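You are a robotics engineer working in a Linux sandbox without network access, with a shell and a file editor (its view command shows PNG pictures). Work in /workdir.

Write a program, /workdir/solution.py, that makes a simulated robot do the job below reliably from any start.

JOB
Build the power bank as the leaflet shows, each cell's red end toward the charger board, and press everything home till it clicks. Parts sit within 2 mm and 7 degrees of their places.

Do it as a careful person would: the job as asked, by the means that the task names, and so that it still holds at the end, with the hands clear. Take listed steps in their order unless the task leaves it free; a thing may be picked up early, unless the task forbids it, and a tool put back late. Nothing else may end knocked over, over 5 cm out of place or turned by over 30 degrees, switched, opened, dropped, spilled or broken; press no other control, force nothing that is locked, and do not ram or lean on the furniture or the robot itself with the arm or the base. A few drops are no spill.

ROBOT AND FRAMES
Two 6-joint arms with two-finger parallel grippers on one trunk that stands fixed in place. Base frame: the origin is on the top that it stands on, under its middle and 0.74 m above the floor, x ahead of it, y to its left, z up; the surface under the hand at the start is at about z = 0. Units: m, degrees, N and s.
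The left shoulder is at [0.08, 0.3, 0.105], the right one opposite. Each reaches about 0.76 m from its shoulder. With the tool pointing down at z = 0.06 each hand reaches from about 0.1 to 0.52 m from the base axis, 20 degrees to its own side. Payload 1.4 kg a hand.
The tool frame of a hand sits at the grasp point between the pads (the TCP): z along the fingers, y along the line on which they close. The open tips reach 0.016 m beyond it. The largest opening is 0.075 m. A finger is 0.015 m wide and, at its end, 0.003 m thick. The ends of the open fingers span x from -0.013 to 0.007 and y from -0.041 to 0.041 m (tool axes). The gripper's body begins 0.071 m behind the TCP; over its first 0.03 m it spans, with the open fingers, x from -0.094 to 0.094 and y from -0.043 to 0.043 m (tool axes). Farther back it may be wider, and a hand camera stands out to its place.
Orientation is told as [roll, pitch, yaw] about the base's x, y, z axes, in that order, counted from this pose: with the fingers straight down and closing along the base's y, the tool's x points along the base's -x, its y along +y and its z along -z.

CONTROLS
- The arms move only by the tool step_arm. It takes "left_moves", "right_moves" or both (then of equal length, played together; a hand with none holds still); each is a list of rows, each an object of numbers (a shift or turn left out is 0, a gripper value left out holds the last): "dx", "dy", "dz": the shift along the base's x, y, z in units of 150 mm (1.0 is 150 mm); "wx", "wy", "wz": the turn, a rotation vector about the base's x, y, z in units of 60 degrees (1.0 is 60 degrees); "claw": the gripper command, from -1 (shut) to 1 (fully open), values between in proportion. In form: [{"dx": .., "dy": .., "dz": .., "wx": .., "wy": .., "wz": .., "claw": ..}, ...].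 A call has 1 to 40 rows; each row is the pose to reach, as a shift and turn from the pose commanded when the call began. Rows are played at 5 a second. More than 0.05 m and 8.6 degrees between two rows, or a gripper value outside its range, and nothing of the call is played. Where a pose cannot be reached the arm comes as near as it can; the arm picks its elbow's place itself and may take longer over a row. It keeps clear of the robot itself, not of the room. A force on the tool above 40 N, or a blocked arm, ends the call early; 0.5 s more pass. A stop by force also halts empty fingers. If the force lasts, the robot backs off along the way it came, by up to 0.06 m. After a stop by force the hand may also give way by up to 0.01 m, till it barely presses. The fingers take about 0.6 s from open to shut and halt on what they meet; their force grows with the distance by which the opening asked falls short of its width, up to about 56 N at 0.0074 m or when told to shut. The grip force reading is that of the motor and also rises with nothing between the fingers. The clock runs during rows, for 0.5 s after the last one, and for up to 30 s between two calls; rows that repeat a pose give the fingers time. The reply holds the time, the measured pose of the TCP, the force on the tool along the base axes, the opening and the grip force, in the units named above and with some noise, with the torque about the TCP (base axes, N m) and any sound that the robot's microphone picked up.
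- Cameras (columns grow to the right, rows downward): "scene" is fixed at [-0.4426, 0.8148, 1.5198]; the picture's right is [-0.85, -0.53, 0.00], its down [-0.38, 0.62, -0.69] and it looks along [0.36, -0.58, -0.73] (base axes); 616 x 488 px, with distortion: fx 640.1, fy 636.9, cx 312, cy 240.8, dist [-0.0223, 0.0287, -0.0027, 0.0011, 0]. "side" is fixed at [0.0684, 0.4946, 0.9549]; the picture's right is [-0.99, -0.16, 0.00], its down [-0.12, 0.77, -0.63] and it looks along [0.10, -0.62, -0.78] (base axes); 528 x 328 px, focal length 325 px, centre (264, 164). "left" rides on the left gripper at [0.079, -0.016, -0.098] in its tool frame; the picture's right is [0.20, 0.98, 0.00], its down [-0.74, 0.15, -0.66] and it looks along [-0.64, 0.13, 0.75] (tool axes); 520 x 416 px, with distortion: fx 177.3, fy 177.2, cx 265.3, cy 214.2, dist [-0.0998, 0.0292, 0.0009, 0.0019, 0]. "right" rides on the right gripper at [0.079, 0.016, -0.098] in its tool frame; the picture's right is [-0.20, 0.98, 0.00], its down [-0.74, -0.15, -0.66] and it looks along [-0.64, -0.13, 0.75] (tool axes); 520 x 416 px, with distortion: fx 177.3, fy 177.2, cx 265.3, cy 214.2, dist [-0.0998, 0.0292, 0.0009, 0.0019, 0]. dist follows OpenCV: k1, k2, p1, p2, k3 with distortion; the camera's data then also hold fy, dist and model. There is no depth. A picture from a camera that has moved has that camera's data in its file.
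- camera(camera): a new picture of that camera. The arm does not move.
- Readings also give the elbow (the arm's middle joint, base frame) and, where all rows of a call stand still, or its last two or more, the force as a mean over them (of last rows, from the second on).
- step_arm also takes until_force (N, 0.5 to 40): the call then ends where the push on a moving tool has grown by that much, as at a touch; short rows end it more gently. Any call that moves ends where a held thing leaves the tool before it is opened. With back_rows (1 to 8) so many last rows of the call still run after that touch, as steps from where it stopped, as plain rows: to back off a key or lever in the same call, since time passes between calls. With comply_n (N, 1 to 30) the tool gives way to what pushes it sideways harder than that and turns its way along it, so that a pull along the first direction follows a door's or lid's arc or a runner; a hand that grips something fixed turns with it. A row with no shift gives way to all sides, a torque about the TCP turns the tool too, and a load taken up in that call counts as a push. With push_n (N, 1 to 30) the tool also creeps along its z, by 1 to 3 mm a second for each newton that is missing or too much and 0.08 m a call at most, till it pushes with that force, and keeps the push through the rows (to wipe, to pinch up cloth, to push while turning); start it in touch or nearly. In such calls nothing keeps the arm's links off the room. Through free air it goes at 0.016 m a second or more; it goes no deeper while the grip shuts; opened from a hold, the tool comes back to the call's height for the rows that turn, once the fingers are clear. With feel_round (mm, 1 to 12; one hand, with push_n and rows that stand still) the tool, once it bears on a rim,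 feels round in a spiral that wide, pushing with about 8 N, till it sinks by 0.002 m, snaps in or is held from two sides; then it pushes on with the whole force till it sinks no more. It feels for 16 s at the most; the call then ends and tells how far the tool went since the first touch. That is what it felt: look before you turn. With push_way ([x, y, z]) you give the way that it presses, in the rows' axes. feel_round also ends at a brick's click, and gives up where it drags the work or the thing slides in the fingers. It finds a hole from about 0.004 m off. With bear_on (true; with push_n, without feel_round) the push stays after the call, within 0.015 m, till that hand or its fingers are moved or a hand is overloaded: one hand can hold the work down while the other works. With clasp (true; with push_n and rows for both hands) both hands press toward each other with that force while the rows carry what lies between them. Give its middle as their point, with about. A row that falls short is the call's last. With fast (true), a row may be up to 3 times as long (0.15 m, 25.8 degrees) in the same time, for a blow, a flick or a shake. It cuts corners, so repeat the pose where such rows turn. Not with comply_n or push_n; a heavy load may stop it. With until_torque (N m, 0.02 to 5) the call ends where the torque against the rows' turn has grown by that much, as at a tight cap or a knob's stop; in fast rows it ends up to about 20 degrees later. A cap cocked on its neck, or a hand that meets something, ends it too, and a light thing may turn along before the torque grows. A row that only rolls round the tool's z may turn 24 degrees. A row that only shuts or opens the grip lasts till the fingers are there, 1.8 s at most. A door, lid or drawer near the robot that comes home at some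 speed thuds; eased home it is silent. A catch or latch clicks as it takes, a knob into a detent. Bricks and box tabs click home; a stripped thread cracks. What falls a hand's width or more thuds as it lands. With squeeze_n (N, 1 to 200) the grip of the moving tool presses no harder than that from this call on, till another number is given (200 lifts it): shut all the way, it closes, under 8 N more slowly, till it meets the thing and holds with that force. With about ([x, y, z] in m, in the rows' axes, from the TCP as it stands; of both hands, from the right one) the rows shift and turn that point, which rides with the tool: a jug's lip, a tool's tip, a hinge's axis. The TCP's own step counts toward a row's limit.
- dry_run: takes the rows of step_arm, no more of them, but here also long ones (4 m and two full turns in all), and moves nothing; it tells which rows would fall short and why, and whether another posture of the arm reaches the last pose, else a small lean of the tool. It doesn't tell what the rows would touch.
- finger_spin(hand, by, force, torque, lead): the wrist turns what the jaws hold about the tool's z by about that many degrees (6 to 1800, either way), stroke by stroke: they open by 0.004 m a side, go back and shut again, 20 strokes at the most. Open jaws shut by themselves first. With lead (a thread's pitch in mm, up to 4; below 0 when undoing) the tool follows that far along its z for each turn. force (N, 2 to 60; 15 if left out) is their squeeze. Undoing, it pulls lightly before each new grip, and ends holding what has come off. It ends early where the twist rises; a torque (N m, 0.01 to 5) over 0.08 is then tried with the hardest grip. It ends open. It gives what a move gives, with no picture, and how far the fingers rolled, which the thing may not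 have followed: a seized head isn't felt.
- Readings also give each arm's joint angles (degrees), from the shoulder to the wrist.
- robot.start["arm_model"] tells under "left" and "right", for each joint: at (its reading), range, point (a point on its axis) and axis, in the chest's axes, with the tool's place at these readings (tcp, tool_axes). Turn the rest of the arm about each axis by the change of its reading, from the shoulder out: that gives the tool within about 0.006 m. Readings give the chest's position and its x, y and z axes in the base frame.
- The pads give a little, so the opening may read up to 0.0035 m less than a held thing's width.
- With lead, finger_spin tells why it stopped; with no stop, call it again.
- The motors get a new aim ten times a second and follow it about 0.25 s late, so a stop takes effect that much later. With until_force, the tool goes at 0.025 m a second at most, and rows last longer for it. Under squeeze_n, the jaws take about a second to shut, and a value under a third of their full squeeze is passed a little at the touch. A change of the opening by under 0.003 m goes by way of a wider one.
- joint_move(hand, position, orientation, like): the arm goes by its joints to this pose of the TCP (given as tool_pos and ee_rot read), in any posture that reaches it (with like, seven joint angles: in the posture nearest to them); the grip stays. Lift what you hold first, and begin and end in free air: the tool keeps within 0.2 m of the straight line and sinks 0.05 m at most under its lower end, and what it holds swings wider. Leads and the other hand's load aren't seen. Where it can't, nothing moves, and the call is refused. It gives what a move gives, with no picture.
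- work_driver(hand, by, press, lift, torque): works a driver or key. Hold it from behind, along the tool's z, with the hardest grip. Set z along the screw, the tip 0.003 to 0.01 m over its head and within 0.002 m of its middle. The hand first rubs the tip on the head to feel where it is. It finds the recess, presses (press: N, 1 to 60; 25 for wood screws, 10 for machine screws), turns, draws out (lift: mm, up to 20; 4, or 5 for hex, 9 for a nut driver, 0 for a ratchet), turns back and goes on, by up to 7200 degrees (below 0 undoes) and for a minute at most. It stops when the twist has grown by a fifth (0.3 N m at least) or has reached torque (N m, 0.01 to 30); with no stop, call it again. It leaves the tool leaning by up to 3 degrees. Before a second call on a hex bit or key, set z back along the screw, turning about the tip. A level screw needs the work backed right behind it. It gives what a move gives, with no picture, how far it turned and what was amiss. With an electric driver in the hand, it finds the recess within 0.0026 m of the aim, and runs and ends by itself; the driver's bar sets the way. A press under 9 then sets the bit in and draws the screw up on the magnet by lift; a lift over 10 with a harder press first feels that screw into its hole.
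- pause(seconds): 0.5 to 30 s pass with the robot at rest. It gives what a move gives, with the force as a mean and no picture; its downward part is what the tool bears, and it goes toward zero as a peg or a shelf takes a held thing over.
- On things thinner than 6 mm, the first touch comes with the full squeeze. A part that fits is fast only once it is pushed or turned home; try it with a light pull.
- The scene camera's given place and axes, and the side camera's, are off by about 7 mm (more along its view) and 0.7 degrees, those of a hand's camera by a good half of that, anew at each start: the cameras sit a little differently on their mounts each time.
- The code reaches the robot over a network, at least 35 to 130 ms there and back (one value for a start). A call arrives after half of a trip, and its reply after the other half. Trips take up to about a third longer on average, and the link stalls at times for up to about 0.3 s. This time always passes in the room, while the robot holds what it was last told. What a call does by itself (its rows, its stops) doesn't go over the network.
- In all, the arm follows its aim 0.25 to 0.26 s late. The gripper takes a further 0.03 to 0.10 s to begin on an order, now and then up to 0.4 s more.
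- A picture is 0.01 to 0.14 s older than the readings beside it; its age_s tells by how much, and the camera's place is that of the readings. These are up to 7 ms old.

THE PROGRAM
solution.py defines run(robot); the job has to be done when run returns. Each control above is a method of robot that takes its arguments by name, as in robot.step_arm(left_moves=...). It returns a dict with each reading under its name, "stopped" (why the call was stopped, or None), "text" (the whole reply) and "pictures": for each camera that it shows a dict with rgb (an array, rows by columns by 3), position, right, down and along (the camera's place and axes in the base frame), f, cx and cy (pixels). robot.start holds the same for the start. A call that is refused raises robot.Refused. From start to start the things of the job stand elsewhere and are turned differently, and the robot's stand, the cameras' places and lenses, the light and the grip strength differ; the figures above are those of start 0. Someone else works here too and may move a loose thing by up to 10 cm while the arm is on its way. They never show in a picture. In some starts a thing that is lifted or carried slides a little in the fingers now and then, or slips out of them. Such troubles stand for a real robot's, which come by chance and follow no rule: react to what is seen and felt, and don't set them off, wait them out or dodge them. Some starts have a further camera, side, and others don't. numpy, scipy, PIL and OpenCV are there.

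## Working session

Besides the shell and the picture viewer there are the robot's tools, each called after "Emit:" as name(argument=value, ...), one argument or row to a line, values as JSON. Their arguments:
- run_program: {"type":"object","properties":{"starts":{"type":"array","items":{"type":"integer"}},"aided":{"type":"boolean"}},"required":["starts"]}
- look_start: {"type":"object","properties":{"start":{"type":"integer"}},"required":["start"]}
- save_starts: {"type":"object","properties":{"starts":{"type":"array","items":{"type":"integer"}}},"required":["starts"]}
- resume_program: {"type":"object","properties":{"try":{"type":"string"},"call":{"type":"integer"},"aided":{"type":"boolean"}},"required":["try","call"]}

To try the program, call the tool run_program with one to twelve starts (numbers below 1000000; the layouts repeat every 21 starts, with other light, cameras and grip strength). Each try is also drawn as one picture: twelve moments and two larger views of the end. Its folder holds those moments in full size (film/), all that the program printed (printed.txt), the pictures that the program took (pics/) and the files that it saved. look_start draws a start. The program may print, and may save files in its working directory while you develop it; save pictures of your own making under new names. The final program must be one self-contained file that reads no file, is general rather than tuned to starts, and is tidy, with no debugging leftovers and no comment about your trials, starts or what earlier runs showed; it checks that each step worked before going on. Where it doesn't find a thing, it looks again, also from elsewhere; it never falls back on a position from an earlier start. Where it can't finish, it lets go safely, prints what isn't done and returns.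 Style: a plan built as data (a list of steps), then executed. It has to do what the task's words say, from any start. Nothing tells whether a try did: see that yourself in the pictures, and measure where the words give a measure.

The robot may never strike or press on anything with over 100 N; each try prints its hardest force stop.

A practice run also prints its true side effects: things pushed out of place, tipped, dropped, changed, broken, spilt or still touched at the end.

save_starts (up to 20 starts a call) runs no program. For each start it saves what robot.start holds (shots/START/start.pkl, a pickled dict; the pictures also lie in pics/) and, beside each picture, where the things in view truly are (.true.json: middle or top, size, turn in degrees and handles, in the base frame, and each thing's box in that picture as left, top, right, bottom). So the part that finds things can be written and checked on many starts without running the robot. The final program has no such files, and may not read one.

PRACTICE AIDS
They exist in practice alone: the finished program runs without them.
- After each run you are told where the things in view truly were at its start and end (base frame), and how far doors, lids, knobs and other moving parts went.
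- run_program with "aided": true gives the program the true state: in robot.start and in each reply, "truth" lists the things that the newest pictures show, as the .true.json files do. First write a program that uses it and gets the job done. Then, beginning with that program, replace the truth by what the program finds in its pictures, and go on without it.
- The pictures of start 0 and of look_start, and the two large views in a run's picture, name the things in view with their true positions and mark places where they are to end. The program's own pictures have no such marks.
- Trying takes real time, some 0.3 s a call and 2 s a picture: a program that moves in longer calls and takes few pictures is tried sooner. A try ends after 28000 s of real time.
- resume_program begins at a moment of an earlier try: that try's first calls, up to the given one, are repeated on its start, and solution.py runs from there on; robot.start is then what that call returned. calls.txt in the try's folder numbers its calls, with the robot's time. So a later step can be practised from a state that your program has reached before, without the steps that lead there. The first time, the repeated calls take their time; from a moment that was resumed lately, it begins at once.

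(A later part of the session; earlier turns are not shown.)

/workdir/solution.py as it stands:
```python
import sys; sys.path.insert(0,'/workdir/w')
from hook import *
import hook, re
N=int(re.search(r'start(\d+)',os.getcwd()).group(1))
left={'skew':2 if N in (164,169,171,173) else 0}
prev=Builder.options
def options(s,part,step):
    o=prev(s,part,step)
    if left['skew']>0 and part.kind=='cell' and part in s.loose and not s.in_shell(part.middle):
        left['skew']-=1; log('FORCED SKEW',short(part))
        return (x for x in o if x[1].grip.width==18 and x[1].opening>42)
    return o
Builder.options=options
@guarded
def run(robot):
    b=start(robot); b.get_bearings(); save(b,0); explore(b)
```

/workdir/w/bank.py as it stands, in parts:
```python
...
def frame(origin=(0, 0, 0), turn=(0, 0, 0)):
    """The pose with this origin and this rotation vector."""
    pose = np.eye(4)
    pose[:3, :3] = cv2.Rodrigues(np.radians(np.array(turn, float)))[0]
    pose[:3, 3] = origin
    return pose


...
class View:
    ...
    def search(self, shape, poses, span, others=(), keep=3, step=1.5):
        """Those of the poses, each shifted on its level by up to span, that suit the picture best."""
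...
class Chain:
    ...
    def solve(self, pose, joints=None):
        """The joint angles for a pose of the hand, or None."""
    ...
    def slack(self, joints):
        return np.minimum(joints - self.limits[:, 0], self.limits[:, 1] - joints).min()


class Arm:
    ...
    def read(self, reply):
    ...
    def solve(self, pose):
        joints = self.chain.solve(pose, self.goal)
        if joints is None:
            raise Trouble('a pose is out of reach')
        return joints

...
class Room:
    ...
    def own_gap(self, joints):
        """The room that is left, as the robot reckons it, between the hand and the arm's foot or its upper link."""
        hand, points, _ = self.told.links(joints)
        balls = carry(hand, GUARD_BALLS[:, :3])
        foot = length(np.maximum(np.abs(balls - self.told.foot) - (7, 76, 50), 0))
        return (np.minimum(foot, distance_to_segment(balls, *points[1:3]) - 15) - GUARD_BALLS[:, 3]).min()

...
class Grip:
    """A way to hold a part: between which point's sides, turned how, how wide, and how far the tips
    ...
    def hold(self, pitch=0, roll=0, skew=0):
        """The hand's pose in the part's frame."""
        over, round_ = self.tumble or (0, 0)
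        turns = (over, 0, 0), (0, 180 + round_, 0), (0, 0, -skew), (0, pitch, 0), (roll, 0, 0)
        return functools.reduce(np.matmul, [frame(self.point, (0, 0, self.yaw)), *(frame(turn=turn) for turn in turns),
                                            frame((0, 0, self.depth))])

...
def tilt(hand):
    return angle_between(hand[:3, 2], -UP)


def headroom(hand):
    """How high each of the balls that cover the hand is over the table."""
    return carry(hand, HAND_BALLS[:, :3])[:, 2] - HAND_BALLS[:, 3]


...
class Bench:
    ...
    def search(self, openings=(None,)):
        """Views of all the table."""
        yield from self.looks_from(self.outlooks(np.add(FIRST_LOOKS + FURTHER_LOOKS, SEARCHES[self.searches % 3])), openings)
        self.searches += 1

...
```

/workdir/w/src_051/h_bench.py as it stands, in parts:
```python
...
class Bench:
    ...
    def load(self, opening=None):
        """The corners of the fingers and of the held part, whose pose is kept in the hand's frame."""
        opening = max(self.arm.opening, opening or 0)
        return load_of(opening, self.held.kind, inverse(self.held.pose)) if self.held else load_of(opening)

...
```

```bash
cd /workdir; cat src/*.py > solution.py; cd w; grep -n "MISHAP\|STATE\|choose \|put_down\|resting_place\|locate\| pick_up" ../runs/053_start168/log.txt | sed -n 22,75p | cut -c1-250
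```

```text
270:[309 482s]  choose yellow strip  -> (yellow strip@P(379.9,-132.4,5.7 h-179.6 t0.1) Fit(P(379.9,-132.4,5.7 h-179.6 t0.1) s0.72 v1.00) Pick(P(-0.0,-0.0,14.5 h90.0 t0.0) y90 w3 o15 ())) 
280:[319 502s]  pick_up yellow strip@P(380.6,-131.5,5.7 h-179.5 t0.1) Pick(P(-0.0,-0.0,14.5 h90.0 t0.0) y90 w3 o15 ())  -> None 
285:[323 505s] MISHAP stopped in row 11 (right hand): the held thing left the tool; the commanded pose is now the measured one
297:[339 530s]   locate yellow strip@P(389.7,-295.8,0.0 h-38.6 t0.0)  -> Fit(P(389.6,-266.5,11.5 h147.0 t12.2) s0.72 v1.00) EST (257.6,336.4,23.6) y161 t12 TRUE (254.6,334.5,24.0) y-48 t90 foot22
298:[340 530s]  choose yellow strip  -> (yellow strip@P(389.6,-266.5,11.5 h147.0 t12.2) Fit(P(389.6,-266.5,11.5 h147.0 t12.2) s0.72 v1.00) Pick(P(-5.4,0.0,16.8 h-0.0 t18.0) y0 w62 o74 (0, 342))) 
308:[350 555s]  pick_up yellow strip@P(388.0,-267.1,10.8 h146.7 t12.2) Pick(P(-5.4,0.0,16.8 h-0.0 t18.0) y0 w62 o74 (0, 342))  TROUBLE the grip on the yellow strip failed
310:[350 555s] MISHAP the grip on the yellow strip failed
323:[364 575s]   locate yellow strip@P(388.0,-267.1,10.8 h146.7 t12.2)  -> Fit(P(376.8,-291.6,23.2 h146.0 t81.2) s0.89 v0.93) EST (241.6,312.3,28.1) y157 t81 TRUE (243.2,310.0,24.0) y-83 t90 foot22
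324:[365 575s]  choose yellow strip  -> (yellow strip@P(376.8,-291.6,23.2 h146.0 t81.2) Fit(P(376.8,-291.6,23.2 h146.0 t81.2) s0.89 v0.93) Pick(P(-4.8,0.0,10.2 h-0.0 t48.0) y0 w62 o74 (0, 48))) 
332:[372 590s]  pick_up yellow strip@P(376.4,-293.0,23.2 h144.7 t82.3) Pick(P(-4.8,0.0,10.2 h-0.0 t48.0) y0 w62 o74 (0, 48))  -> None 
333:[373 590s]   resting_place yellow strip yellow strip@P(-3.4,0.0,10.9 h180.0 t48.0) P(5.8,0.0,9.8 h180.0 t48.0) Grip(point=(0, 0, 14), yaw=0, width=62,   -> P(75.0,-110.0,0.9 h15.0 t7.0) 
335:[377 604s]   resting_place yellow strip yellow strip@P(-3.8,0.0,11.5 h180.0 t51.6) P(6.6,0.0,10.1 h180.0 t51.6) Grip(point=(0, 0, 14), yaw=0, width=62,   -> P(150.0,-65.0,2.2 h105.0 t90.0) 
342:[384 619s]  put_down yellow strip  -> None 
351:[396 634s]   locate yellow strip@P(150.0,-65.0,2.2 h105.0 t90.0)  -> Fit(P(150.2,-65.7,2.2 h87.2 t90.0) s0.80 v1.00) EST (-20.6,466.7,5.3) y-135 t90 TRUE (-19.1,465.2,2.0) y118 t90 foot0
352:[397 634s]  choose yellow strip  -> (yellow strip@P(150.2,-65.7,2.2 h87.2 t90.0) Fit(P(150.2,-65.7,2.2 h87.2 t90.0) s0.80 v1.00) Pick(P(4.8,0.0,10.2 h180.0 t48.0) y0 w62 o74 (0, 48))) 
361:[407 658s]  pick_up yellow strip@P(150.0,-64.3,3.6 h113.1 t89.8) Pick(P(4.8,0.0,10.2 h180.0 t48.0) y0 w62 o74 (0, 48))  -> None 
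362:[408 658s]   resting_place yellow strip yellow strip@P(-3.5,0.0,10.7 h180.0 t48.0) P(5.6,0.0,9.7 h180.0 t48.0) Grip(point=(0, 0, 14), yaw=0, width=62,   -> P(15.0,-620.0,0.9 h180.0 t7.0) 
369:[417 688s]  put_down yellow strip  -> None 
378:[429 704s]   locate yellow strip@P(15.0,-620.0,0.9 h180.0 t0.0)  -> Fit(P(11.7,-620.5,2.2 h154.7 t89.9) s0.80 v1.00) EST (-17.5,-95.6,1.4) y-139 t89 TRUE (-18.5,-95.3,2.0) y-166 t90 foot0
379:[430 704s]  choose yellow strip  -> (yellow strip@P(11.7,-620.5,2.2 h154.7 t89.9) Fit(P(11.7,-620.5,2.2 h154.7 t89.9) s0.80 v1.00) Pick(P(2.8,0.0,19.4 h0.0 t72.0) y0 w62 o74 (0, 108))) 
387:[437 723s]  pick_up yellow strip@P(11.6,-619.8,2.4 h166.6 t89.9) Pick(P(2.8,0.0,19.4 h0.0 t72.0) y0 w62 o74 (0, 108))  -> None 
388:[438 723s]   resting_place yellow strip yellow strip@P(-19.9,0.0,-2.4 h0.0 t72.0) P(3.9,0.0,19.7 h0.0 t72.0) Grip(point=(0, 0, 14), yaw=0, width=62,   -> P(150.0,-65.0,2.2 h90.0 t90.0) 
395:[446 760s]  put_down yellow strip  -> None 
404:[458 774s]   locate yellow strip@P(150.0,-65.0,2.2 h90.0 t90.0)  -> Fit(P(149.7,-64.7,2.4 h147.3 t90.0) s0.80 v1.00) EST (-23.5,466.7,5.4) y-137 t90 TRUE (-22.3,465.4,2.0) y103 t90 foot0
405:[459 774s]  choose yellow strip  -> (yellow strip@P(149.7,-64.7,2.4 h147.3 t90.0) Fit(P(149.7,-64.7,2.4 h147.3 t90.0) s0.80 v1.00) Pick(P(4.8,0.0,10.2 h180.0 t48.0) y0 w62 o74 (0, 48))) 
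413:[466 794s]  pick_up yellow strip@P(149.4,-63.4,3.5 h109.9 t89.8) Pick(P(4.8,0.0,10.2 h180.0 t48.0) y0 w62 o74 (0, 48))  -> None 
414:[467 794s]   resting_place yellow strip yellow strip@P(-4.3,0.0,10.7 h180.0 t48.0) P(5.0,0.0,10.3 h180.0 t48.0) Grip(point=(0, 0, 14), yaw=0, width=62,   -> P(15.0,-620.0,0.9 h180.0 t7.0) 
421:[475 820s]  put_down yellow strip  -> None 
430:[487 837s]   locate yellow strip@P(15.0,-620.0,0.9 h180.0 t0.0)  -> Fit(P(12.4,-620.9,2.2 h156.6 t89.9) s0.80 v1.00) EST (-16.7,-95.8,1.3) y-138 t89 TRUE (-17.5,-95.1,2.0) y-166 t90 foot0
431:[488 837s]  choose yellow strip  -> (yellow strip@P(12.4,-620.9,2.2 h156.6 t89.9) Fit(P(12.4,-620.9,2.2 h156.6 t89.9) s0.80 v1.00) Pick(P(2.2,0.0,19.7 h0.0 t78.0) y0 w62 o74 (0, 102))) 
440:[496 857s]  pick_up yellow strip@P(12.4,-620.9,2.4 h165.8 t89.9) Pick(P(2.2,0.0,19.7 h0.0 t78.0) y0 w62 o74 (0, 102))  -> None 
441:[497 857s]   resting_place yellow strip yellow strip@P(-19.3,0.0,-2.2 h0.0 t78.0) P(1.9,0.0,19.3 h0.0 t78.0) Grip(point=(0, 0, 14), yaw=0, width=62,   -> P(150.0,-65.0,2.2 h90.0 t90.0) 
448:[505 890s]  put_down yellow strip  -> None 
450:[505 890s] MISHAP the yellow strip cannot be turned to suit its seat
463:[519 909s]   locate yellow strip@P(150.0,-65.0,2.2 h90.0 t90.0)  -> Fit(P(150.3,-65.3,2.4 h135.2 t90.0) s0.80 v1.00) EST (-22.6,466.3,5.4) y-136 t90 TRUE (-21.0,464.7,2.0) y104 t90 foot0
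464:[520 909s]  choose yellow strip  -> (yellow strip@P(150.3,-65.3,2.4 h135.2 t90.0) Fit(P(150.3,-65.3,2.4 h135.2 t90.0) s0.80 v1.00) Pick(P(4.8,0.0,10.2 h180.0 t48.0) y0 w62 o74 (0, 48))) 
473:[529 931s]  pick_up yellow strip@P(149.7,-64.1,3.5 h109.0 t89.8) Pick(P(4.8,0.0,10.2 h180.0 t48.0) y0 w62 o74 (0, 48))  -> None 
474:[530 931s]   resting_place yellow strip yellow strip@P(-4.5,0.0,10.7 h180.0 t48.0) P(4.9,0.0,10.5 h180.0 t48.0) Grip(point=(0, 0, 14), yaw=0, width=62,   -> P(30.0,-620.0,0.9 h180.0 t7.0) 
481:[538 957s]  put_down yellow strip  -> None 
490:[550 973s]   locate yellow strip@P(30.0,-620.0,0.9 h180.0 t0.0)  -> Fit(P(26.5,-620.9,2.2 h157.5 t90.0) s0.80 v1.00) EST (-3.1,-92.5,1.4) y-133 t90 TRUE (-3.9,-91.7,2.0) y-167 t90 foot0
491:[551 973s]  choose yellow strip  -> (yellow strip@P(26.5,-620.9,2.2 h157.5 t90.0) Fit(P(26.5,-620.9,2.2 h157.5 t90.0) s0.80 v1.00) Pick(P(3.4,0.0,19.1 h0.0 t66.0) y0 w62 o74 (0, 114))) 
499:[558 990s]  pick_up yellow strip@P(26.9,-620.0,2.4 h-176.7 t90.0) Pick(P(3.4,0.0,19.1 h0.0 t66.0) y0 w62 o74 (0, 114))  -> None 
500:[559 990s]   resting_place yellow strip yellow strip@P(-19.6,0.0,-4.4 h0.0 t66.0) P(4.0,0.0,19.7 h0.0 t66.0) Grip(point=(0, 0, 14), yaw=0, width=62,   -> P(150.0,-65.0,2.2 h45.0 t90.0) 
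507:[567 1027s]  put_down yellow strip  -> None 
516:[579 1041s]   locate yellow strip@P(150.0,-65.0,2.2 h45.0 t90.0)  -> Fit(P(138.5,-78.8,2.3 h94.4 t90.0) s0.80 v1.00) EST (-28.5,465.9,5.3) y-138 t90 TRUE (-28.1,464.0,2.0) y59 t90 foot0
517:[580 1041s]  choose yellow strip  -> (yellow strip@P(138.5,-78.8,2.3 h94.4 t90.0) Fit(P(138.5,-78.8,2.3 h94.4 t90.0) s0.80 v1.00) Pick(P(4.8,-0.0,6.8 h-180.0 t48.0) y0 w62 o74 (0, 48))) 
525:[587 1060s]  pick_up yellow strip@P(139.5,-78.3,3.7 h111.6 t89.9) Pick(P(4.8,-0.0,6.8 h-180.0 t48.0) y0 w62 o74 (0, 48))  -> None 
526:[588 1060s]   resting_place yellow strip yellow strip@P(-4.0,0.0,10.9 h180.0 t48.0) P(5.5,0.0,10.2 h180.0 t48.0) Grip(point=(0, 0, 14), yaw=0, width=62,   -> P(30.0,-620.0,0.9 h180.0 t7.0) 
533:[596 1083s]  put_down yellow strip  -> None 
542:[608 1099s]   locate yellow strip@P(30.0,-620.0,0.9 h180.0 t0.0)  -> Fit(P(26.0,-621.8,2.2 h101.0 t90.0) s0.80 v1.00) EST (-3.4,-93.4,1.4) y-138 t90 TRUE (-4.7,-92.9,2.0) y14 t90 foot0
543:[609 1099s]  choose yellow strip  -> (yellow strip@P(26.0,-621.8,2.2 h101.0 t90.0) Fit(P(26.0,-621.8,2.2 h101.0 t90.0) s0.80 v1.00) Pick(P(0.6,0.0,14.0 h180.0 t90.0) y0 w62 o74 (0, 90))) 
551:[616 1118s]  pick_up yellow strip@P(25.5,-621.8,2.6 h141.6 t89.9) Pick(P(0.6,0.0,14.0 h180.0 t90.0) y0 w62 o74 (0, 90))  -> None 
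552:[617 1118s]   resting_place yellow strip yellow strip@P(-14.2,0.0,1.5 h180.0 t90.0) P(1.5,0.0,14.2 h180.0 t90.0) Grip(point=(0, 0, 14), yaw=0, width=62,   -> P(315.0,-275.0,2.2 h0.0 t90.0) 
559:[625 1138s]  put_down yellow strip  -> None 
```

```bash
cd /workdir/w; grep -n "MISHAP\|STATE\|choose \|put_down\|resting_place\|locate\| pick_up\|rake" ../runs/053_start165/log.txt | tail -32 | cut -c1-220
```

```text
356:[373 505s]  choose middle cell of the first row  -> (cell@P(150.0,-431.2,9.6 h12.6 t0.0) Fit(P(150.0,-431.2,9.6 h12.6 t0.0) s0.98 v1.00) Pick(P(-0.5,0.0,-2.4 h180.0 t12.0) y0 w18 o30 ())) 
364:[380 518s]  pick_up cell@P(150.0,-431.2,9.5 h12.5 t0.0) Pick(P(-0.5,0.0,-2.4 h180.0 t12.0) y0 w18 o30 ())  -> None 
409:[416 581s] STATE middle cell of the first row shell [0.281, -0.301, 0.012] -105.0 red(-56,1,12 y0 t0) yellow(13,0,12 y1 t0) black(84,1,12 y0 t0) board(-73,-0,13 y0 t0) display(-73,3,17 y-180 t0) cap(-68,-11,20 y-144 
413:[425 588s]   locate cell@P(155.1,-361.1,9.1 h167.1 t1.1)  -> None 
416:[431 595s]   locate cell@P(339.8,-618.3,7.1 h173.8 t2.9)  -> Fit(P(338.9,-616.5,9.6 h176.3 t0.0) s0.93 v1.00) EST (290.8,132.4,8.7) y-79 t0 TRUE (291.3,133.9,9.0) y-79 t45 foot-3
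417:[434 595s]  choose right cell of the first row  -> (cell@P(338.9,-616.5,9.6 h176.3 t0.0) Fit(P(338.9,-616.5,9.6 h176.3 t0.0) s0.93 v1.00) Pick(P(-0.0,0.0,-2.5 h-0.0 t0.0) y180 w18 o30 ())) 
426:[442 612s]  pick_up cell@P(339.4,-616.5,9.7 h176.4 t0.0) Pick(P(-0.0,0.0,-2.5 h-0.0 t0.0) y180 w18 o30 ())  -> None 
463:[468 652s] STATE right cell of the first row shell [0.281, -0.3, 0.012] -104.0 red(-56,1,12 y0 t0) yellow(15,-0,12 y0 t0) black(85,-1,12 y0 t0) board(-73,0,13 y-1 t0) display(-73,3,17 y179 t0) cap(-68,-11,20 y-145 t0
468:[477 663s]   locate cell@P(113.1,-330.8,7.7 h168.6 t0.9)  -> Fit(P(111.9,-332.1,9.9 h167.8 t0.1) s0.90 v1.00) EST (74.2,-159.0,10.4) y-88 t1 TRUE (72.9,-160.1,9.0) y-88 t33 foot-3
492:[500 663s]   rake cell@P(111.9,-332.1,9.9 h167.8 t0.1) left cell of the first row  -> False 
495:[506 726s]   locate cell@P(453.9,-561.6,13.0 h-82.3 t2.3)  -> Fit(P(452.5,-560.1,14.8 h-81.5 t0.5) s0.94 v1.00) EST (211.6,227.9,12.2) y23 t1 TRUE (212.8,225.2,14.0) y23 t3 foot3
496:[509 726s]  choose left cell of the first row  -> (cell@P(452.5,-560.1,14.8 h-81.5 t0.5) Fit(P(452.5,-560.1,14.8 h-81.5 t0.5) s0.94 v1.00) Pick(P(0.0,0.5,-2.4 h180.0 t12.0) y0 w18 o30 ())) 
506:[519 746s]  pick_up cell@P(452.7,-561.4,14.6 h-81.6 t0.6) Pick(P(0.0,0.5,-2.4 h180.0 t12.0) y0 w18 o30 ())  -> None 
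548:[553 802s] STATE left cell of the first row shell [0.281, -0.299, 0.012] -104.0 red(-56,1,12 y0 t0) yellow(14,0,12 y-1 t0) black(85,-1,12 y0 t0) board(-73,0,13 y-1 t0) display(-73,3,17 y-180 t0) cap(-68,-11,20 y-144 
553:[559 808s]   locate cell@P(138.1,-593.8,7.2 h120.0 t1.0)  -> Fit(P(138.1,-590.5,9.9 h119.0 t0.0) s0.97 v1.00) EST (318.3,-71.0,10.8) y-137 t0 TRUE (317.7,-71.3,9.0) y-137 t0 foot0
554:[562 808s]  choose middle cell of the second row  -> (cell@P(138.1,-590.5,9.9 h119.0 t0.0) Fit(P(138.1,-590.5,9.9 h119.0 t0.0) s0.97 v1.00) Pick(P(-0.0,0.0,-2.5 h-0.0 t0.0) y180 w18 o30 ())) 
562:[569 822s]  pick_up cell@P(138.5,-590.4,9.9 h119.0 t0.0) Pick(P(-0.0,0.0,-2.5 h-0.0 t0.0) y180 w18 o30 ())  -> None 
607:[602 877s] STATE middle cell of the second row shell [0.281, -0.3, 0.012] -104.0 red(-56,1,12 y0 t0) yellow(13,0,12 y0 t0) black(84,-1,12 y0 t0) board(-74,0,13 y-1 t0) display(-74,3,17 y179 t0) cap(-68,-11,20 y-144 t
612:[608 881s]   locate cell@P(264.0,-486.0,11.4 h18.3 t1.1)  -> Fit(P(262.6,-480.3,14.8 h12.8 t0.5) s0.94 v1.00) EST (180.4,23.9,13.4) y117 t1 TRUE (180.2,21.2,15.0) y116 t3 foot5
613:[611 881s]  choose right cell of the second row  -> (cell@P(262.6,-480.3,14.8 h12.8 t0.5) Fit(P(262.6,-480.3,14.8 h12.8 t0.5) s0.94 v1.00) Pick(P(0.0,0.0,-2.5 h180.0 t0.0) y0 w18 o30 ())) 
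621:[618 896s]  pick_up cell@P(264.0,-480.1,14.8 h12.8 t0.5) Pick(P(0.0,0.0,-2.5 h180.0 t0.0) y0 w18 o30 ())  -> None 
655:[643 936s] STATE right cell of the second row shell [0.281, -0.3, 0.012] -104.0 red(-56,1,12 y0 t0) yellow(14,-1,12 y-1 t0) black(84,-1,12 y0 t0) board(-74,0,13 y-1 t0) display(-74,3,17 y179 t0) cap(-68,-11,20 y-145 
659:[685 972s]  choose left cell of the second row  TROUBLE no cell is to be seen within reach
661:[685 972s] MISHAP no cell is to be seen within reach
673:[702 997s]   locate cell@P(111.7,-335.0,6.1 h165.9 t1.7)  -> Fit(P(112.1,-332.4,9.7 h167.7 t0.0) s0.72 v1.00) EST (74.7,-159.8,9.9) y-88 t0 TRUE (72.9,-160.1,9.0) y-88 t33 foot-3
699:[727 997s]   rake cell@P(112.1,-332.4,9.7 h167.7 t0.0) left cell of the second row  -> False 
701:[769 1084s]  choose left cell of the second row  TROUBLE no cell is to be seen within reach
703:[769 1084s] MISHAP no cell is to be seen within reach
716:[804 1125s]   locate cell@P(114.3,-329.9,5.1 h168.5 t1.0)  -> Fit(P(111.5,-332.1,9.7 h168.0 t0.0) s0.91 v1.00) EST (74.5,-160.4,9.9) y-88 t0 TRUE (72.9,-160.1,9.0) y-88 t33 foot-3
742:[829 1125s]   rake cell@P(111.5,-332.1,9.7 h168.0 t0.0) left cell of the second row  -> False 
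744:[871 1209s]  choose left cell of the second row  TROUBLE no cell is to be seen within reach
746:[871 1209s] MISHAP no cell is to be seen within reach
```

```bash
cd /workdir/w; sed -n 469,492p ../runs/053_start165/log.txt | sed 's/right hand would fall short: row[ 0-9,]*//' | cut -c1-200; cat ../src/f_room.py; cat t102.py | head -30
```

```text
[478 663s]    ?? dry 23 (row 21: the arm would meet the robot's body; short by 0.006 m and 0.0 degrees; no clear posture reaches the last pose from here)
[479 663s]    ?? dry 24 (row 21: the arm would meet the robot's body; short by 0.012 m and 0.0 degrees; no clear posture reaches the last pose from here)
[480 663s]    ?? dry 23 (row 19: the arm would meet the robot's body; short by 0.01 m and 0.0 degrees; no clear posture reaches the last pose from here)
[481 663s]    ?? dry 27 (row 23: the arm would meet the robot's body; short by 0.007 m and 0.0 degrees; no clear posture reaches the last pose from here; it does with the tool turned by [-16.0, 23.0, 
[482 663s]    ?? dry 21 (row 19: the arm would meet the robot's body; short by 0.011 m and 0.0 degrees; no clear posture reaches the last pose from here)
[483 663s]    ?? dry 12 (row 7: the arm would meet the robot's body; short by 0.005 m and 5.0 degrees; no clear posture reaches the last pose from here; it does with the tool turned by [8.0, 13.0, -1.
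[484 663s]    ?? dry 12 (row 9: the arm would meet the robot's body; short by 0.014 m and 0.0 degrees; no clear posture reaches the last pose from here; it does with the tool turned by [8.0, 13.0, -1.
[485 663s]    ?? dry 26 (row 15: the arm would meet the robot's body; short by 0.008 m and 2.0 degrees; no clear posture reaches the last pose from here)
[486 663s]    ?? dry 25 (row 22: the arm would meet the robot's body; short by 0.015 m and 0.0 degrees; no clear posture reaches the last pose from here)
[487 663s]    ?? dry 28 (row 14: the arm would meet the robot's body; short by 0.005 m and 1.0 degrees; no clear posture reaches the last pose from here; it does 
[488 663s]    ?? dry 24 (row 14: the arm would meet the robot's body; short by 0.008 m and 3.0 degrees; no clear posture reaches the last pose from here)
[489 663s]    ?? dry 24 (row 21: the arm would meet the robot's body; short by 0.011 m and 0.0 degrees; no clear posture reaches the last pose from here)
[490 663s]    ?? dry 22 (row 18: the arm would meet the robot's body; short by 0.017 m and 2.0 degrees; no clear posture reaches the last pose from here)
[491 663s]    ?? dry 12 (row 5: the arm would meet the robot's body; short by 0.003 m and 2.0 degrees; no clear posture reaches the last pose from here)
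[492 663s]    ?? dry 13 (row 6: the arm would meet the robot's body; short by 0.003 m and 3.0 degrees; no clear posture reaches the last pose from here; it does with the tool turned by [4.0, 15.
[493 663s]    ?? dry 26 (row 22: the arm would meet the robot's body; short by 0.016 m and 1.0 degrees; no clear posture reaches the last pose from here)
[494 663s]    ?? dry 23 (row 19: the arm would meet the robot's body; short by 0.012 m and 0.0 degrees; no clear posture reaches the last pose from here)
[495 663s]    ?? dry 26 (row 22: the arm would meet the robot's body; short by 0.01 m and 0.0 degrees; no clear posture reaches the last pose from here; it does with the tool turned by [-16.0, 23.0, -
[496 663s]    ?? dry 9 (row 4: the arm would meet the robot's body; short by 0.011 m and 7.0 degrees; no clear posture reaches the last pose from here; it does with the tool turned by [13.0, 7.0, 4.0]
[497 663s]    ?? dry 22 (row 17: the arm would meet the robot's body; short by 0.009 m and 6.0 degrees; no clear posture reaches the last pose from here)
[498 663s]    ?? dry 23 (row 13: the arm would meet the robot's body; short by 0.013 m and 7.0 degrees; no clear posture reaches the last pose from here)
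[499 663s]    ?? dry 13 (row 13: the arm would meet the robot's body; short by 0.008 m and 2.0 degrees; no clear posture reaches the last pose from here; it does with the tool turned by [29.0, 2.0, -8
[500 663s]    ?? dry 13 (row 8: the arm would meet the robot's body; short by 0.012 m and 0.0 degrees; no clear posture reaches the last pose from here)
[500 663s]   rake cell@P(111.9,-332.1,9.9 h167.8 t0.1) left cell of the first row  -> False 
# ---------------------------------------------------------------- the room

# Balls that cover the hand but for its fingers, and the wider ones that the robot keeps clear of itself.
HAND_BALLS = np.array([(77, 16, -100, 23), (-45, 0, -110, 48), (-17, 36, -80, 26), (-17, -36, -80, 26),
                       (-15, 45, -55, 20), (-15, -45, -55, 20), (-45, 42, -65, 20), (-45, -42, -65, 20),
                       (-65, 42, -79, 22), (-65, 0, -79, 22), (-65, -42, -79, 22)], float)
GUARD_BALLS = np.array([(84, 20, -134, 46), (-22, 29, -76, 71), (-20, -37, -77, 64), (2, 41, -22, 40),
                        (3, -40, -19, 39), (-63, 0, -203, 78)], float)
LEAFLET_LEAN = np.radians(22)
CRUISE = 42
AMPLE, TIGHT = 8, 1


def load_of(opening, kind=None, hold=None):
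    """The corners of the fingers, and of the part that they hold, in the hand's frame."""
    fingers = [finger_points(side, opening)[:2].reshape(-1, 3) for side in (-1, 1)]
    return np.vstack(fingers + ([carry(inverse(hold), SHAPES[kind].corners)] if kind else []))


def distance_to_segment(points, a, b):
    share = np.clip((points - a) @ (b - a) / ((b - a) @ (b - a)), 0, 1)
    return length(points - a - share[:, None] * (b - a))


class Room:
    """What the arm keeps clear of. Until the wall and the leaflets are seen, it assumes them close by."""

    def __init__(self, arm):
        self.chain, self.told = arm.chain, arm.told
        self.wall = frame((300, -630, 0), (0, 0, -90))
        self.stand = frame((470, -300, 0))
        self.leaflets = np.arange(-500, 700, 10.0)

    def measure(self, views):
        """Finds the lines where the table meets the wall and the leaflets; their x points off the table."""
        self.wall = self.border(views, -90, range(270, 520, 4), np.arange(20, 420, 8.0)) @ frame((10, 0, 0))
        self.stand = self.border(views, 0, range(380, 560, 4), np.arange(-280, 100, 8.0))
        along = np.arange(-500, 700, 10.0)
        behind = carry(self.stand, [(x, y, 0) for y in along for x in range(10, 80, 10)])
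        bare = (consensus(views, View.shows_table, behind).reshape(len(along), -1) > 0.6).any(1)
        self.leaflets = along[ndimage.binary_opening(~ndimage.binary_opening(bare, np.ones(3)), np.ones(9))]

    def border(self, views, way, distances, along):
        best, distances = [], np.array(distances)
        for turn in np.arange(-8, 8.1, 1):
            line_frame = frame(self.chain.foot, (0, 0, way + turn))
            points = carry(line_frame, [(x, y, 0) for x in distances for y in along])
            green = consensus(views, View.greenness, points).reshape(len(distances), -1)
            steps = np.nan_to_num(green[:-4] + green[1:-3] - green[3:-1] - green[4:]).clip(-0.2, 0.2).mean(1) / 2
            best.append((steps.max(), line_frame @ frame((distances[steps.argmax() + 2], 0, 0))))
        contrast, pose = max(best, key=first)
        if contrast < 0.01:
            raise Trouble("the table's border was not seen")
        return pose

    def gaps(self, points):
        """How far each point is from the wall, the leaflets and the mast."""
        x, y, z = carry(inverse(self.stand), points).T
        before = z * np.sin(LEAFLET_LEAN) - x * np.cos(LEAFLET_LEAN)
        beside = np.abs(y[:, None] - np.r_[self.leaflets, 1e4]).min(1) - 6
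        return np.min([-carry(inverse(self.wall), points)[:, 0], np.maximum(before, beside), length(points[:, :2]) - 62], 0)

    def own_gap(self, joints):
        """The room that is left, as the robot reckons it, between the hand and the arm's foot or its upper link."""
        hand, points, _ = self.told.links(joints)
        balls = carry(hand, GUARD_BALLS[:, :3])
        foot = length(np.maximum(np.abs(balls - self.told.foot) - (7, 76, 50), 0))
        return (np.minimum(foot, distance_to_segment(balls, *points[1:3]) - 15) - GUARD_BALLS[:, 3]).min()

    def gap(self, joints, load):
        """The least room that the arm has, and its load: the corners of the fingers and of what they hold."""
        hand, points, _ = self.chain.links(joints)
        balls, sizes, load = carry(hand, HAND_BALLS[:, :3]), HAND_BALLS[:, 3], carry(hand, load)
        return np.r_[self.gaps(points[2:]) - (45, 48, 55, 45), self.gaps(balls) - sizes, self.gaps(load), balls[:, 2] - sizes + 5,
                     distance_to_segment(load, self.chain.foot, self.chain.foot + 70 * UP) - 38, self.own_gap(joints) + 12].min()

    def strain(self, pose, load, least=AMPLE):
        """How awkward a pose of the hand is; inf if the arm cannot take it with that much room."""
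        joints = self.chain.solve(pose)
        if joints is None:
            return np.inf
        slack, gap = self.chain.slack(joints), self.gap(joints, load)
        if slack < 2.5 or gap < least:
            return np.inf
        return abs(joints[5]) / 60 + np.exp((10 - slack) / 5) + np.exp((25 - gap) / 10) + 3 * max(0, AMPLE - gap)

    def leg(self, a, b):
        """Joint angles from a to b, along which the fingertips' height changes evenly."""
        ends = self.chain.pose(a), self.chain.pose(b)
        count = int(max(np.abs(b - a).max() / 7, length(ends[1][:3, 3] - ends[0][:3, 3]) / 35)) + 2
        path = []
        for share in np.sin(np.linspace(0, np.pi / 2, count + 1)[1:]) * 0.4 + np.linspace(0, 0.6, count + 1)[1:]:
            joints = a + share * (b - a)
            pose = self.chain.pose(joints)
            lack = ends[0][2, 3] + share * (ends[1][2, 3] - ends[0][2, 3]) - pose[2, 3]
            level = self.chain.solve(raised(pose, lack), joints)
            path.append(level if level is not None and (lack > 0 or self.chain.slack(level) > 2) else joints)
        return path

    def routes(self, start, goal, load):
        """The ways between two sets of joint angles, direct or by poses nearer to the middle: the clear ones, then the tight."""
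        def hub(joints, most):
            swing = np.clip(joints[0], -most, most)
            pose = frame(self.chain.foot + 240 * direction(swing) + (0, 0, 70), (0, 0, swing - joints[5])) @ DOWN
            return self.chain.solve(pose, np.r_[swing, 10, 100, 60, 90, joints[5]])

        least, tight = min(self.gap(start, load) - 3, self.gap(goal, load) - 3, 15), []
        out, back = hub(start, 30), hub(goal, 30)
        for stops in ([], [out], [back], [out, back], [hub(start, 55), hub(goal, 55)]):
            stops = [start, *stops, goal]
            path = [joints for a, b in zip(stops, stops[1:]) for joints in self.leg(a, b)]
            if (gap := min(self.gap(joints, load) for joints in path)) > least:
                yield path
            elif gap > 4:
                tight.append((-gap, path))
        yield from (path for _, path in sorted(tight, key=first))


def consensus(views, reading, points):
    """For each point, the mean of what the views read there, the nearer ones counting more."""
    read = np.array([reading(view, points) for view in views])
    weights = np.array([length(points - view.camera[:3, 3]) ** -4 for view in views]) * np.isfinite(read)
    return np.nansum(read * weights, 0) / np.where(weights.any(0), weights.sum(0), np.nan)


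"""Monte Carlo: a loose thing is moved by 40..100 mm; can the planner pick or rake it?"""
import pickle,glob,sys,re,time
sys.path.insert(0,'/workdir/w')
from bank import *
import multiprocessing as mp
cv2.setNumThreads(1)
def benches():
    B={}
    for r in (51,50,47,46):
        for d in sorted(glob.glob('/workdir/runs/%03d_start*'%r)):
            n=int(d.split('start')[1])%21
            if n not in B and glob.glob(d+'/state_0.pkl'): B[n]=d
    return B
def load(d):
    b,n=pickle.load(open(d+'/state_0.pkl','rb'))
    def can_reach(*poses,opening=None):
        for p in poses:
            for q in (p,drawn_back(p,load_of(opening or 20),CRUISE)):
                j=b.arm.chain.solve(q)
                if j is None or b.room.own_gap(j)<(4 if q is p else -2): return False
        return True
    b.can_reach=can_reach; b.todo=make_plan(); b.misplaced=False; b.fumbles=0; b.done=[]; b.searches=0
    b.loose=[Part(p.kind,p.pose,p.worth) for p in b.loose if p.worth>.2]
    return b
def moved(b,part,rng):
    for _ in range(200):
        P=nudged(part.pose,np.r_[rng.uniform(40,100)*direction(rng.uniform(0,360)),0,0,rng.uniform(0,360)*(rng.random()<.5)])
        P=raised(laid_flat(P),.7-underside(part.kind,laid_flat(P))); c=carry(P,SHAPES[part.kind].corners)
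        ij=np.rint((c[:,:2]-(-60,-740))/5).astype(int)
        if length(c[:,:2]-b.arm.chain.foot[:2]).min()<30 or b.room.gaps(c).min()<-8 or (ij<0).any() or c[:,0].min()<-20: continue
```

```bash
cd /workdir/w; python - <<'EOF'
import re,glob
for d in sorted(glob.glob('../runs/0[345]*')):
    try: L=open(d+'/log.txt').read().split('\n')
    except: continue
    out=[];rest=None
    for l in L:
        m=re.search(r'resting_place (\w+) strip .*strip@P\([^)]* t([\d.]+)\).*-> P\(([^)]*) t([\d.]+)\)',l)
        if m: rest=(m.group(1),m.group(2),m.group(4))
        m=re.search(r'locate \w+ strip.*TRUE.* t(\d+)',l)
        if m and rest:
            if float(rest[2])<30: out.append('%s h%s lean%s->%s'%(*rest,m.group(1)))
            rest=None
    if out: print(d[8:],out[:14])
EOF
grep -n "strip" ../src/e_kit.py | head -20; grep -n "def strip" -A22 ../src/e_kit.py; sed -n 362,369p ../runs/053_start168/log.txt | cut -c1-250
```

```text
038_start58 ['red h12.0 lean0.0->90']
050_start131 ['red h48.0 lean4.0->180']
050_start132 ['yellow h48.0 lean4.0->0', 'yellow h18.0 lean0.0->0', 'yellow h24.0 lean0.0->0']
053_start168 ['yellow h48.0 lean7.0->90', 'yellow h48.0 lean7.0->90', 'yellow h48.0 lean7.0->90', 'yellow h48.0 lean7.0->90', 'yellow h48.0 lean7.0->90']
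19:def strip_hints(colour):
33:    'red strip': strip_hints('red'), 'yellow strip': strip_hints('yellow'), 'black strip': strip_hints('shade'),
39:    'cap': (0, 5), 'red strip': (5, 0), 'yellow strip': (5, 0), 'black strip': (5, 0),
56:LEAST_SUPPORT = {'black strip': 0.82}
19:def strip_hints(colour):
20-    return [Hint(colour, (42, 85), (1, 50), (0, 0, 10), around(90, reach=6))]
21-
22-
23-HINTS = {
24-    'shell': [Hint('white', (110, 260), (45, 130), (0, 0, 15), around(0, reach=4) + (-9, 9))],
25-    'lid': [Hint('blue', (120, 225), (45, 105), (0, 0, 5), around(0, 180, reach=4))],
26-    'cell': [Hint('green', (38, 90), (10, 40), (4, 0, 0), around(0, 180, reach=8)),
27-             Hint('red', (8, 36), (4, 26), (-28.5, 0, 0), tuple(range(0, 360, 12)))],
28-    'strap': [Hint('orange', (45, 90), (7, 36), (0, 0, 5), around(90))],
29-    'board': [Hint('silver', (9, 30), (7, 24), (-4.5, y, 8), around(0, 90, 180, 270, reach=12)) for y in (-21, 21)],
30-    'display': [Hint('black', (12, 40), (8, 32), (0, 0, 7.6), tuple(range(0, 360, 24)), True),
31-                Hint('cyan', (7, 28), (4, 22), (0, 0, 16), tuple(range(0, 180, 12)))],
32-    'cap': [Hint('blue', (6, 34), (4, 18), (0, 0, 8), (0,)), Hint('blue', (6, 34), (4, 18), (0, 0, 8), tuple(range(0, 360, 30)), True)],
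33-    'red strip': strip_hints('red'), 'yellow strip': strip_hints('yellow'), 'black strip': strip_hints('shade'),
34-}
35-
36-# The heights at which a part's underside may lie: on its holder or a tray, or on the table.
37-LEVELS = {
38-    'shell': (0,), 'lid': (17.4, 0), 'cell': (0, 5), 'strap': (10, 0), 'board': (13, 0), 'display': (0, 5),
39-    'cap': (0, 5), 'red strip': (5, 0), 'yellow strip': (5, 0), 'black strip': (5, 0),
40-}
41-
[408 658s]   resting_place yellow strip yellow strip@P(-3.5,0.0,10.7 h180.0 t48.0) P(5.6,0.0,9.7 h180.0 t48.0) Grip(point=(0, 0, 14), yaw=0, width=62,   -> P(15.0,-620.0,0.9 h180.0 t7.0) 
[412 675s]   sight_held v412 arr  -> True Fit(P(16.5,-617.7,42.5 h-179.3 t7.3) s0.97 v0.91) held P(-2.4,0.0,11.8 h180.0 t47.2) EST (-21.0,-93.9,50.0) y-165 t7 TRUE (-20.9,-93.8,52.0) y-165 t8 foot43
[413 679s]    glide P(9.2,-620.0,17.4 h-0.0 t40.2) None shake=1 -> None err [-0.34  1.67 -0.83  0.26  0.12  0.15] F [-0.2  0.1 -0.3]
[414 682s]   settle P(9.2,-620.0,17.4 h-0.0 t40.2) within=1.50 -> None err [ 0.44  0.58 -1.25  0.19  0.13  0.18] F [-0.2  0.   0.2]
[415 684s]   glide P(9.2,-620.0,11.4 h-0.0 t40.2) pace=4 -> None err [ 0.01  0.38  1.59 -0.12  0.32  0.13] F [1.2 0.7 0.7]
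[416 686s]   grip 72  -> None 71.9 at P(9.3,-619.6,13.0 h0.2 t39.8)
[417 688s]   glide P(-15.2,-620.0,40.4 h-0.0 t40.2)  -> None err [ 0.63 -0.93  2.66 -0.57  0.06  0.02] F [ 1.4  1.7 -0.6]
[417 688s]  put_down yellow strip  -> None 
```

```bash
cd /workdir/w; cat t105.py | head -40; cat > t111.py <<'EOF'
from t102 import *
b=load('/workdir/runs/053_start165')
room=b.room; ch=b.arm.chain
pose=frame((111.9,-332.1,9.9),(0,0,167.8))
res=[]
for x in (-24,-30,-34):
  for yaw in (0,180):
    for p in range(-48,49,12):
      for r in (-36,-24,-12,0,12,24,36):
        for s in (-60,-45,-28,0,28,45,60):
            h=pose@Grip((x,0,0),yaw,18,1).hold(p,r,s)
            if tilt(h)>52 or headroom(h).min()<2: continue
            j=ch.solve(h)
            if j is None or ch.slack(j)<2.5: continue
            res.append((round(room.own_gap(j),1),x,yaw,p,r,s,round(ch.slack(j),1),j.round()))
res.sort(key=lambda t:-t[0])
for x in (-24,-30,-34):
    for S in (0,28,45,60):
        for t in [t for t in res if t[1]==x and abs(t[5])==S][:2]: print(t)
EOF
time python t111.py; grep -n "def way" -A40 ../src/h_bench.py | head -70
```

```text
"""near-foot coverage"""
from t102 import *
def near_case(seed):
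    rng=np.random.default_rng(seed); n=sorted(B)[seed%len(B)]; b=load(B[n]); kind=sys.argv[1]
    while True:
        P=frame(b.arm.chain.foot+rng.uniform(40**2,115**2)**.5*direction(rng.uniform(-100,100)),(0,0,rng.uniform(0,360))); P=raised(P,.7-underside(kind,P))
        c=carry(P,SHAPES[kind].corners); c=np.vstack([c,(c+c.mean(0))/2])
        if length(c[:,:2]-b.arm.chain.foot[:2]).min()>34 and SHAPES['shell'].distance(carry(inverse(b.shell),c)).min()>15: break
    part=Part(kind,P,9); b.loose=[part]
    def can_reach(*poses,opening=None):
        for p in poses:
            j=b.arm.chain.solve(p); u=b.arm.chain.solve(drawn_back(p,load_of(opening or 20),CRUISE))
            if j is None or u is None or min(b.room.own_gap(x) for x in (j+SHIVER,j-SHIVER,u))<0: return False
        return True
    b.can_reach=can_reach
    return n,b,part
def one(seed):
    n,b,part=near_case(seed); t=time.time()
    if len(sys.argv)<4: b.strokes=lambda *a:[]
    v=verdict(b,part); m=part.middle-b.arm.chain.foot
    return v,'%d %s r%.0f b%.0f h%.0f %.0fs'%(seed,v,length(m),heading(m),(heading(part.pose[:3,0])+90)%180-90,time.time()-t)
if __name__=='__main__':
    seeds=range(int(sys.argv[2])) if ',' not in sys.argv[2] else [int(x) for x in sys.argv[2].split(',') if x]
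    with mp.Pool(2) as p: R=p.map(one,seeds,1)
    print(sum(v=='NONE' for v,_ in R),'of',len(R)); print('; '.join(sorted((s for v,s in R if v in ('NONE','rake')),key=lambda s:int(s.split()[3][1:]))))
(np.float64(5.1), -24, 180, 0, -36, 0, np.float64(18.8), array([-57.,  -2., 142.,  69.,  66., -50.]))
(np.float64(4.3), -24, 180, 0, 36, 0, np.float64(21.7), array([ 22., -10., 149.,  66., 120.,  41.]))
(np.float64(18.8), -24, 180, 12, -36, 28, np.float64(14.8), array([-35.,  10., 135.,  73.,  76., -49.]))
(np.float64(12.9), -24, 180, 12, 36, -28, np.float64(17.4), array([ -1.,   6., 138.,  71., 111.,  43.]))
(np.float64(16.2), -24, 180, 24, -24, 45, np.float64(16.6), array([-12.,   9., 136.,  71.,  89., -38.]))
(np.float64(13.1), -24, 180, 12, -36, 45, np.float64(13.7), array([-24.,  10., 134.,  74.,  80., -55.]))
(np.float64(9.6), -24, 180, 12, -36, 60, np.float64(13.1), array([-15.,  10., 135.,  75.,  84., -60.]))
(np.float64(7.8), -24, 180, 24, -24, 60, np.float64(16.8), array([ -2.,   7., 137.,  71.,  92., -43.]))
(np.float64(4.7), -30, 180, 0, -36, 0, np.float64(19.3), array([-56.,  -2., 142.,  69.,  65., -48.]))
(np.float64(3.3), -30, 180, 12, 36, 0, np.float64(21.4), array([ 16.,   1., 143.,  67., 117.,  32.]))
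(np.float64(23.6), -30, 180, 12, -36, 28, np.float64(14.6), array([-34.,  11., 133.,  73.,  76., -49.]))
(np.float64(18.7), -30, 180, 12, 36, -28, np.float64(17.4), array([ -1.,   7., 137.,  71., 111.,  43.]))
(np.float64(21.6), -30, 180, 24, -24, 45, np.float64(16.4), array([-12.,  10., 134.,  72.,  89., -38.]))
(np.float64(17.3), -30, 180, 12, -36, 45, np.float64(13.4), array([-24.,  11., 133.,  75.,  80., -55.]))
(np.float64(13.6), -30, 180, 12, -36, 60, np.float64(12.9), array([-15.,  11., 133.,  75.,  84., -60.]))
(np.float64(13.5), -30, 180, 24, -24, 60, np.float64(16.6), array([ -3.,   9., 136.,  71.,  92., -43.]))
(np.float64(4.1), -34, 180, 0, -36, 0, np.float64(19.7), array([-55.,  -1., 141.,  68.,  65., -47.]))
(np.float64(3.8), -34, 180, 12, 36, 0, np.float64(21.6), array([ 15.,   2., 142.,  66., 117.,  32.]))
(np.float64(26.7), -34, 180, 12, -36, 28, np.float64(14.5), array([-34.,  11., 133.,  73.,  76., -48.]))
(np.float64(22.6), -34, 180, 12, 36, -28, np.float64(17.3), array([ -1.,   8., 136.,  71., 111.,  42.]))
(np.float64(24.4), -34, 180, 24, -24, 45, np.float64(16.2), array([-12.,  11., 133.,  72.,  89., -38.]))
(np.float64(20.3), -34, 180, 12, -36, 45, np.float64(13.3), array([-24.,  12., 132.,  75.,  80., -55.]))
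(np.float64(17.3), -34, 180, 24, -24, 60, np.float64(16.5), array([ -3.,   9., 135.,  72.,  92., -44.]))
(np.float64(16.4), -34, 180, 12, -36, 60, np.float64(12.7), array([-15.,  12., 132.,  75.,  84., -60.]))
126:    def way(self, pose, opening=None):
127-        """Joint angles that lead to the pose over the top of everything on the table."""
128-        chain, start, load = self.arm.chain, self.arm.goal, self.load(opening)
129-        up = chain.solve(drawn_back(chain.pose(start), load, CRUISE), start)
130-        over, goal = chain.solve(drawn_back(pose, load, CRUISE)), chain.solve(pose)
131-        if over is None or goal is None:
132-            raise Unreachable('a pose is out of reach')
133-        up = start if up is None else up
134-        rise, sink = (self.room.leg(a, b) if np.abs(a - b).max() > 0.3 else [] for a, b in ((start, up), (over, goal)))
135-        for route in self.room.routes(up, over, load):
136-            if self.arm.allows(rise + route + sink, opening):
137-                return rise + route + sink
138-        raise Unreachable('there is no clear way')
139-
140-    def can_reach(self, *poses, opening=None):
141-        try:
142-            return all(self.way(pose, opening) is not None for pose in poses)
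143-        except Unreachable:
144-            return False
145-
146-    def travel(self, pose, opening=None):
147-        self.arm.play(self.way(pose, opening), opening)
148-
149-    def look(self):
150-        reply = self.robot.camera(camera='right')
151-        self.arm.listen(reply)
152-        picture = reply['pictures']['right']
153-        joints = self.arm.told.solve(camera_pose(picture) @ inverse(self.given), self.arm.joints)
154-        return View(picture['rgb'] * self.gains, self.lens, joints, self.arm.chain.pose(joints), self.mount, self.arm.opening)
155-
156-    def looks_from(self, poses, openings=(None,)):
157-        """The views from those of the poses that the arm can take."""
158-        for pose, opening in zip(poses, itertools.cycle(openings)):
159-            if self.room.strain(pose, self.load(opening)) < np.inf:
160-                with contextlib.suppress(Unreachable):
161-                    self.travel(pose, opening)
162-                    yield self.look()
163-
164-    def outlooks(self, places):
165-        return [frame(self.arm.chain.foot + distance * direction(bearing) + (0, 0, 110), (0, 0, bearing + yaw)) @
166-                frame(turn=(0, pitch, 0)) @ DOWN for bearing, distance, yaw, pitch in places]
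real	0m3.512s
user	0m3.541s
sys	0m0.033s
```

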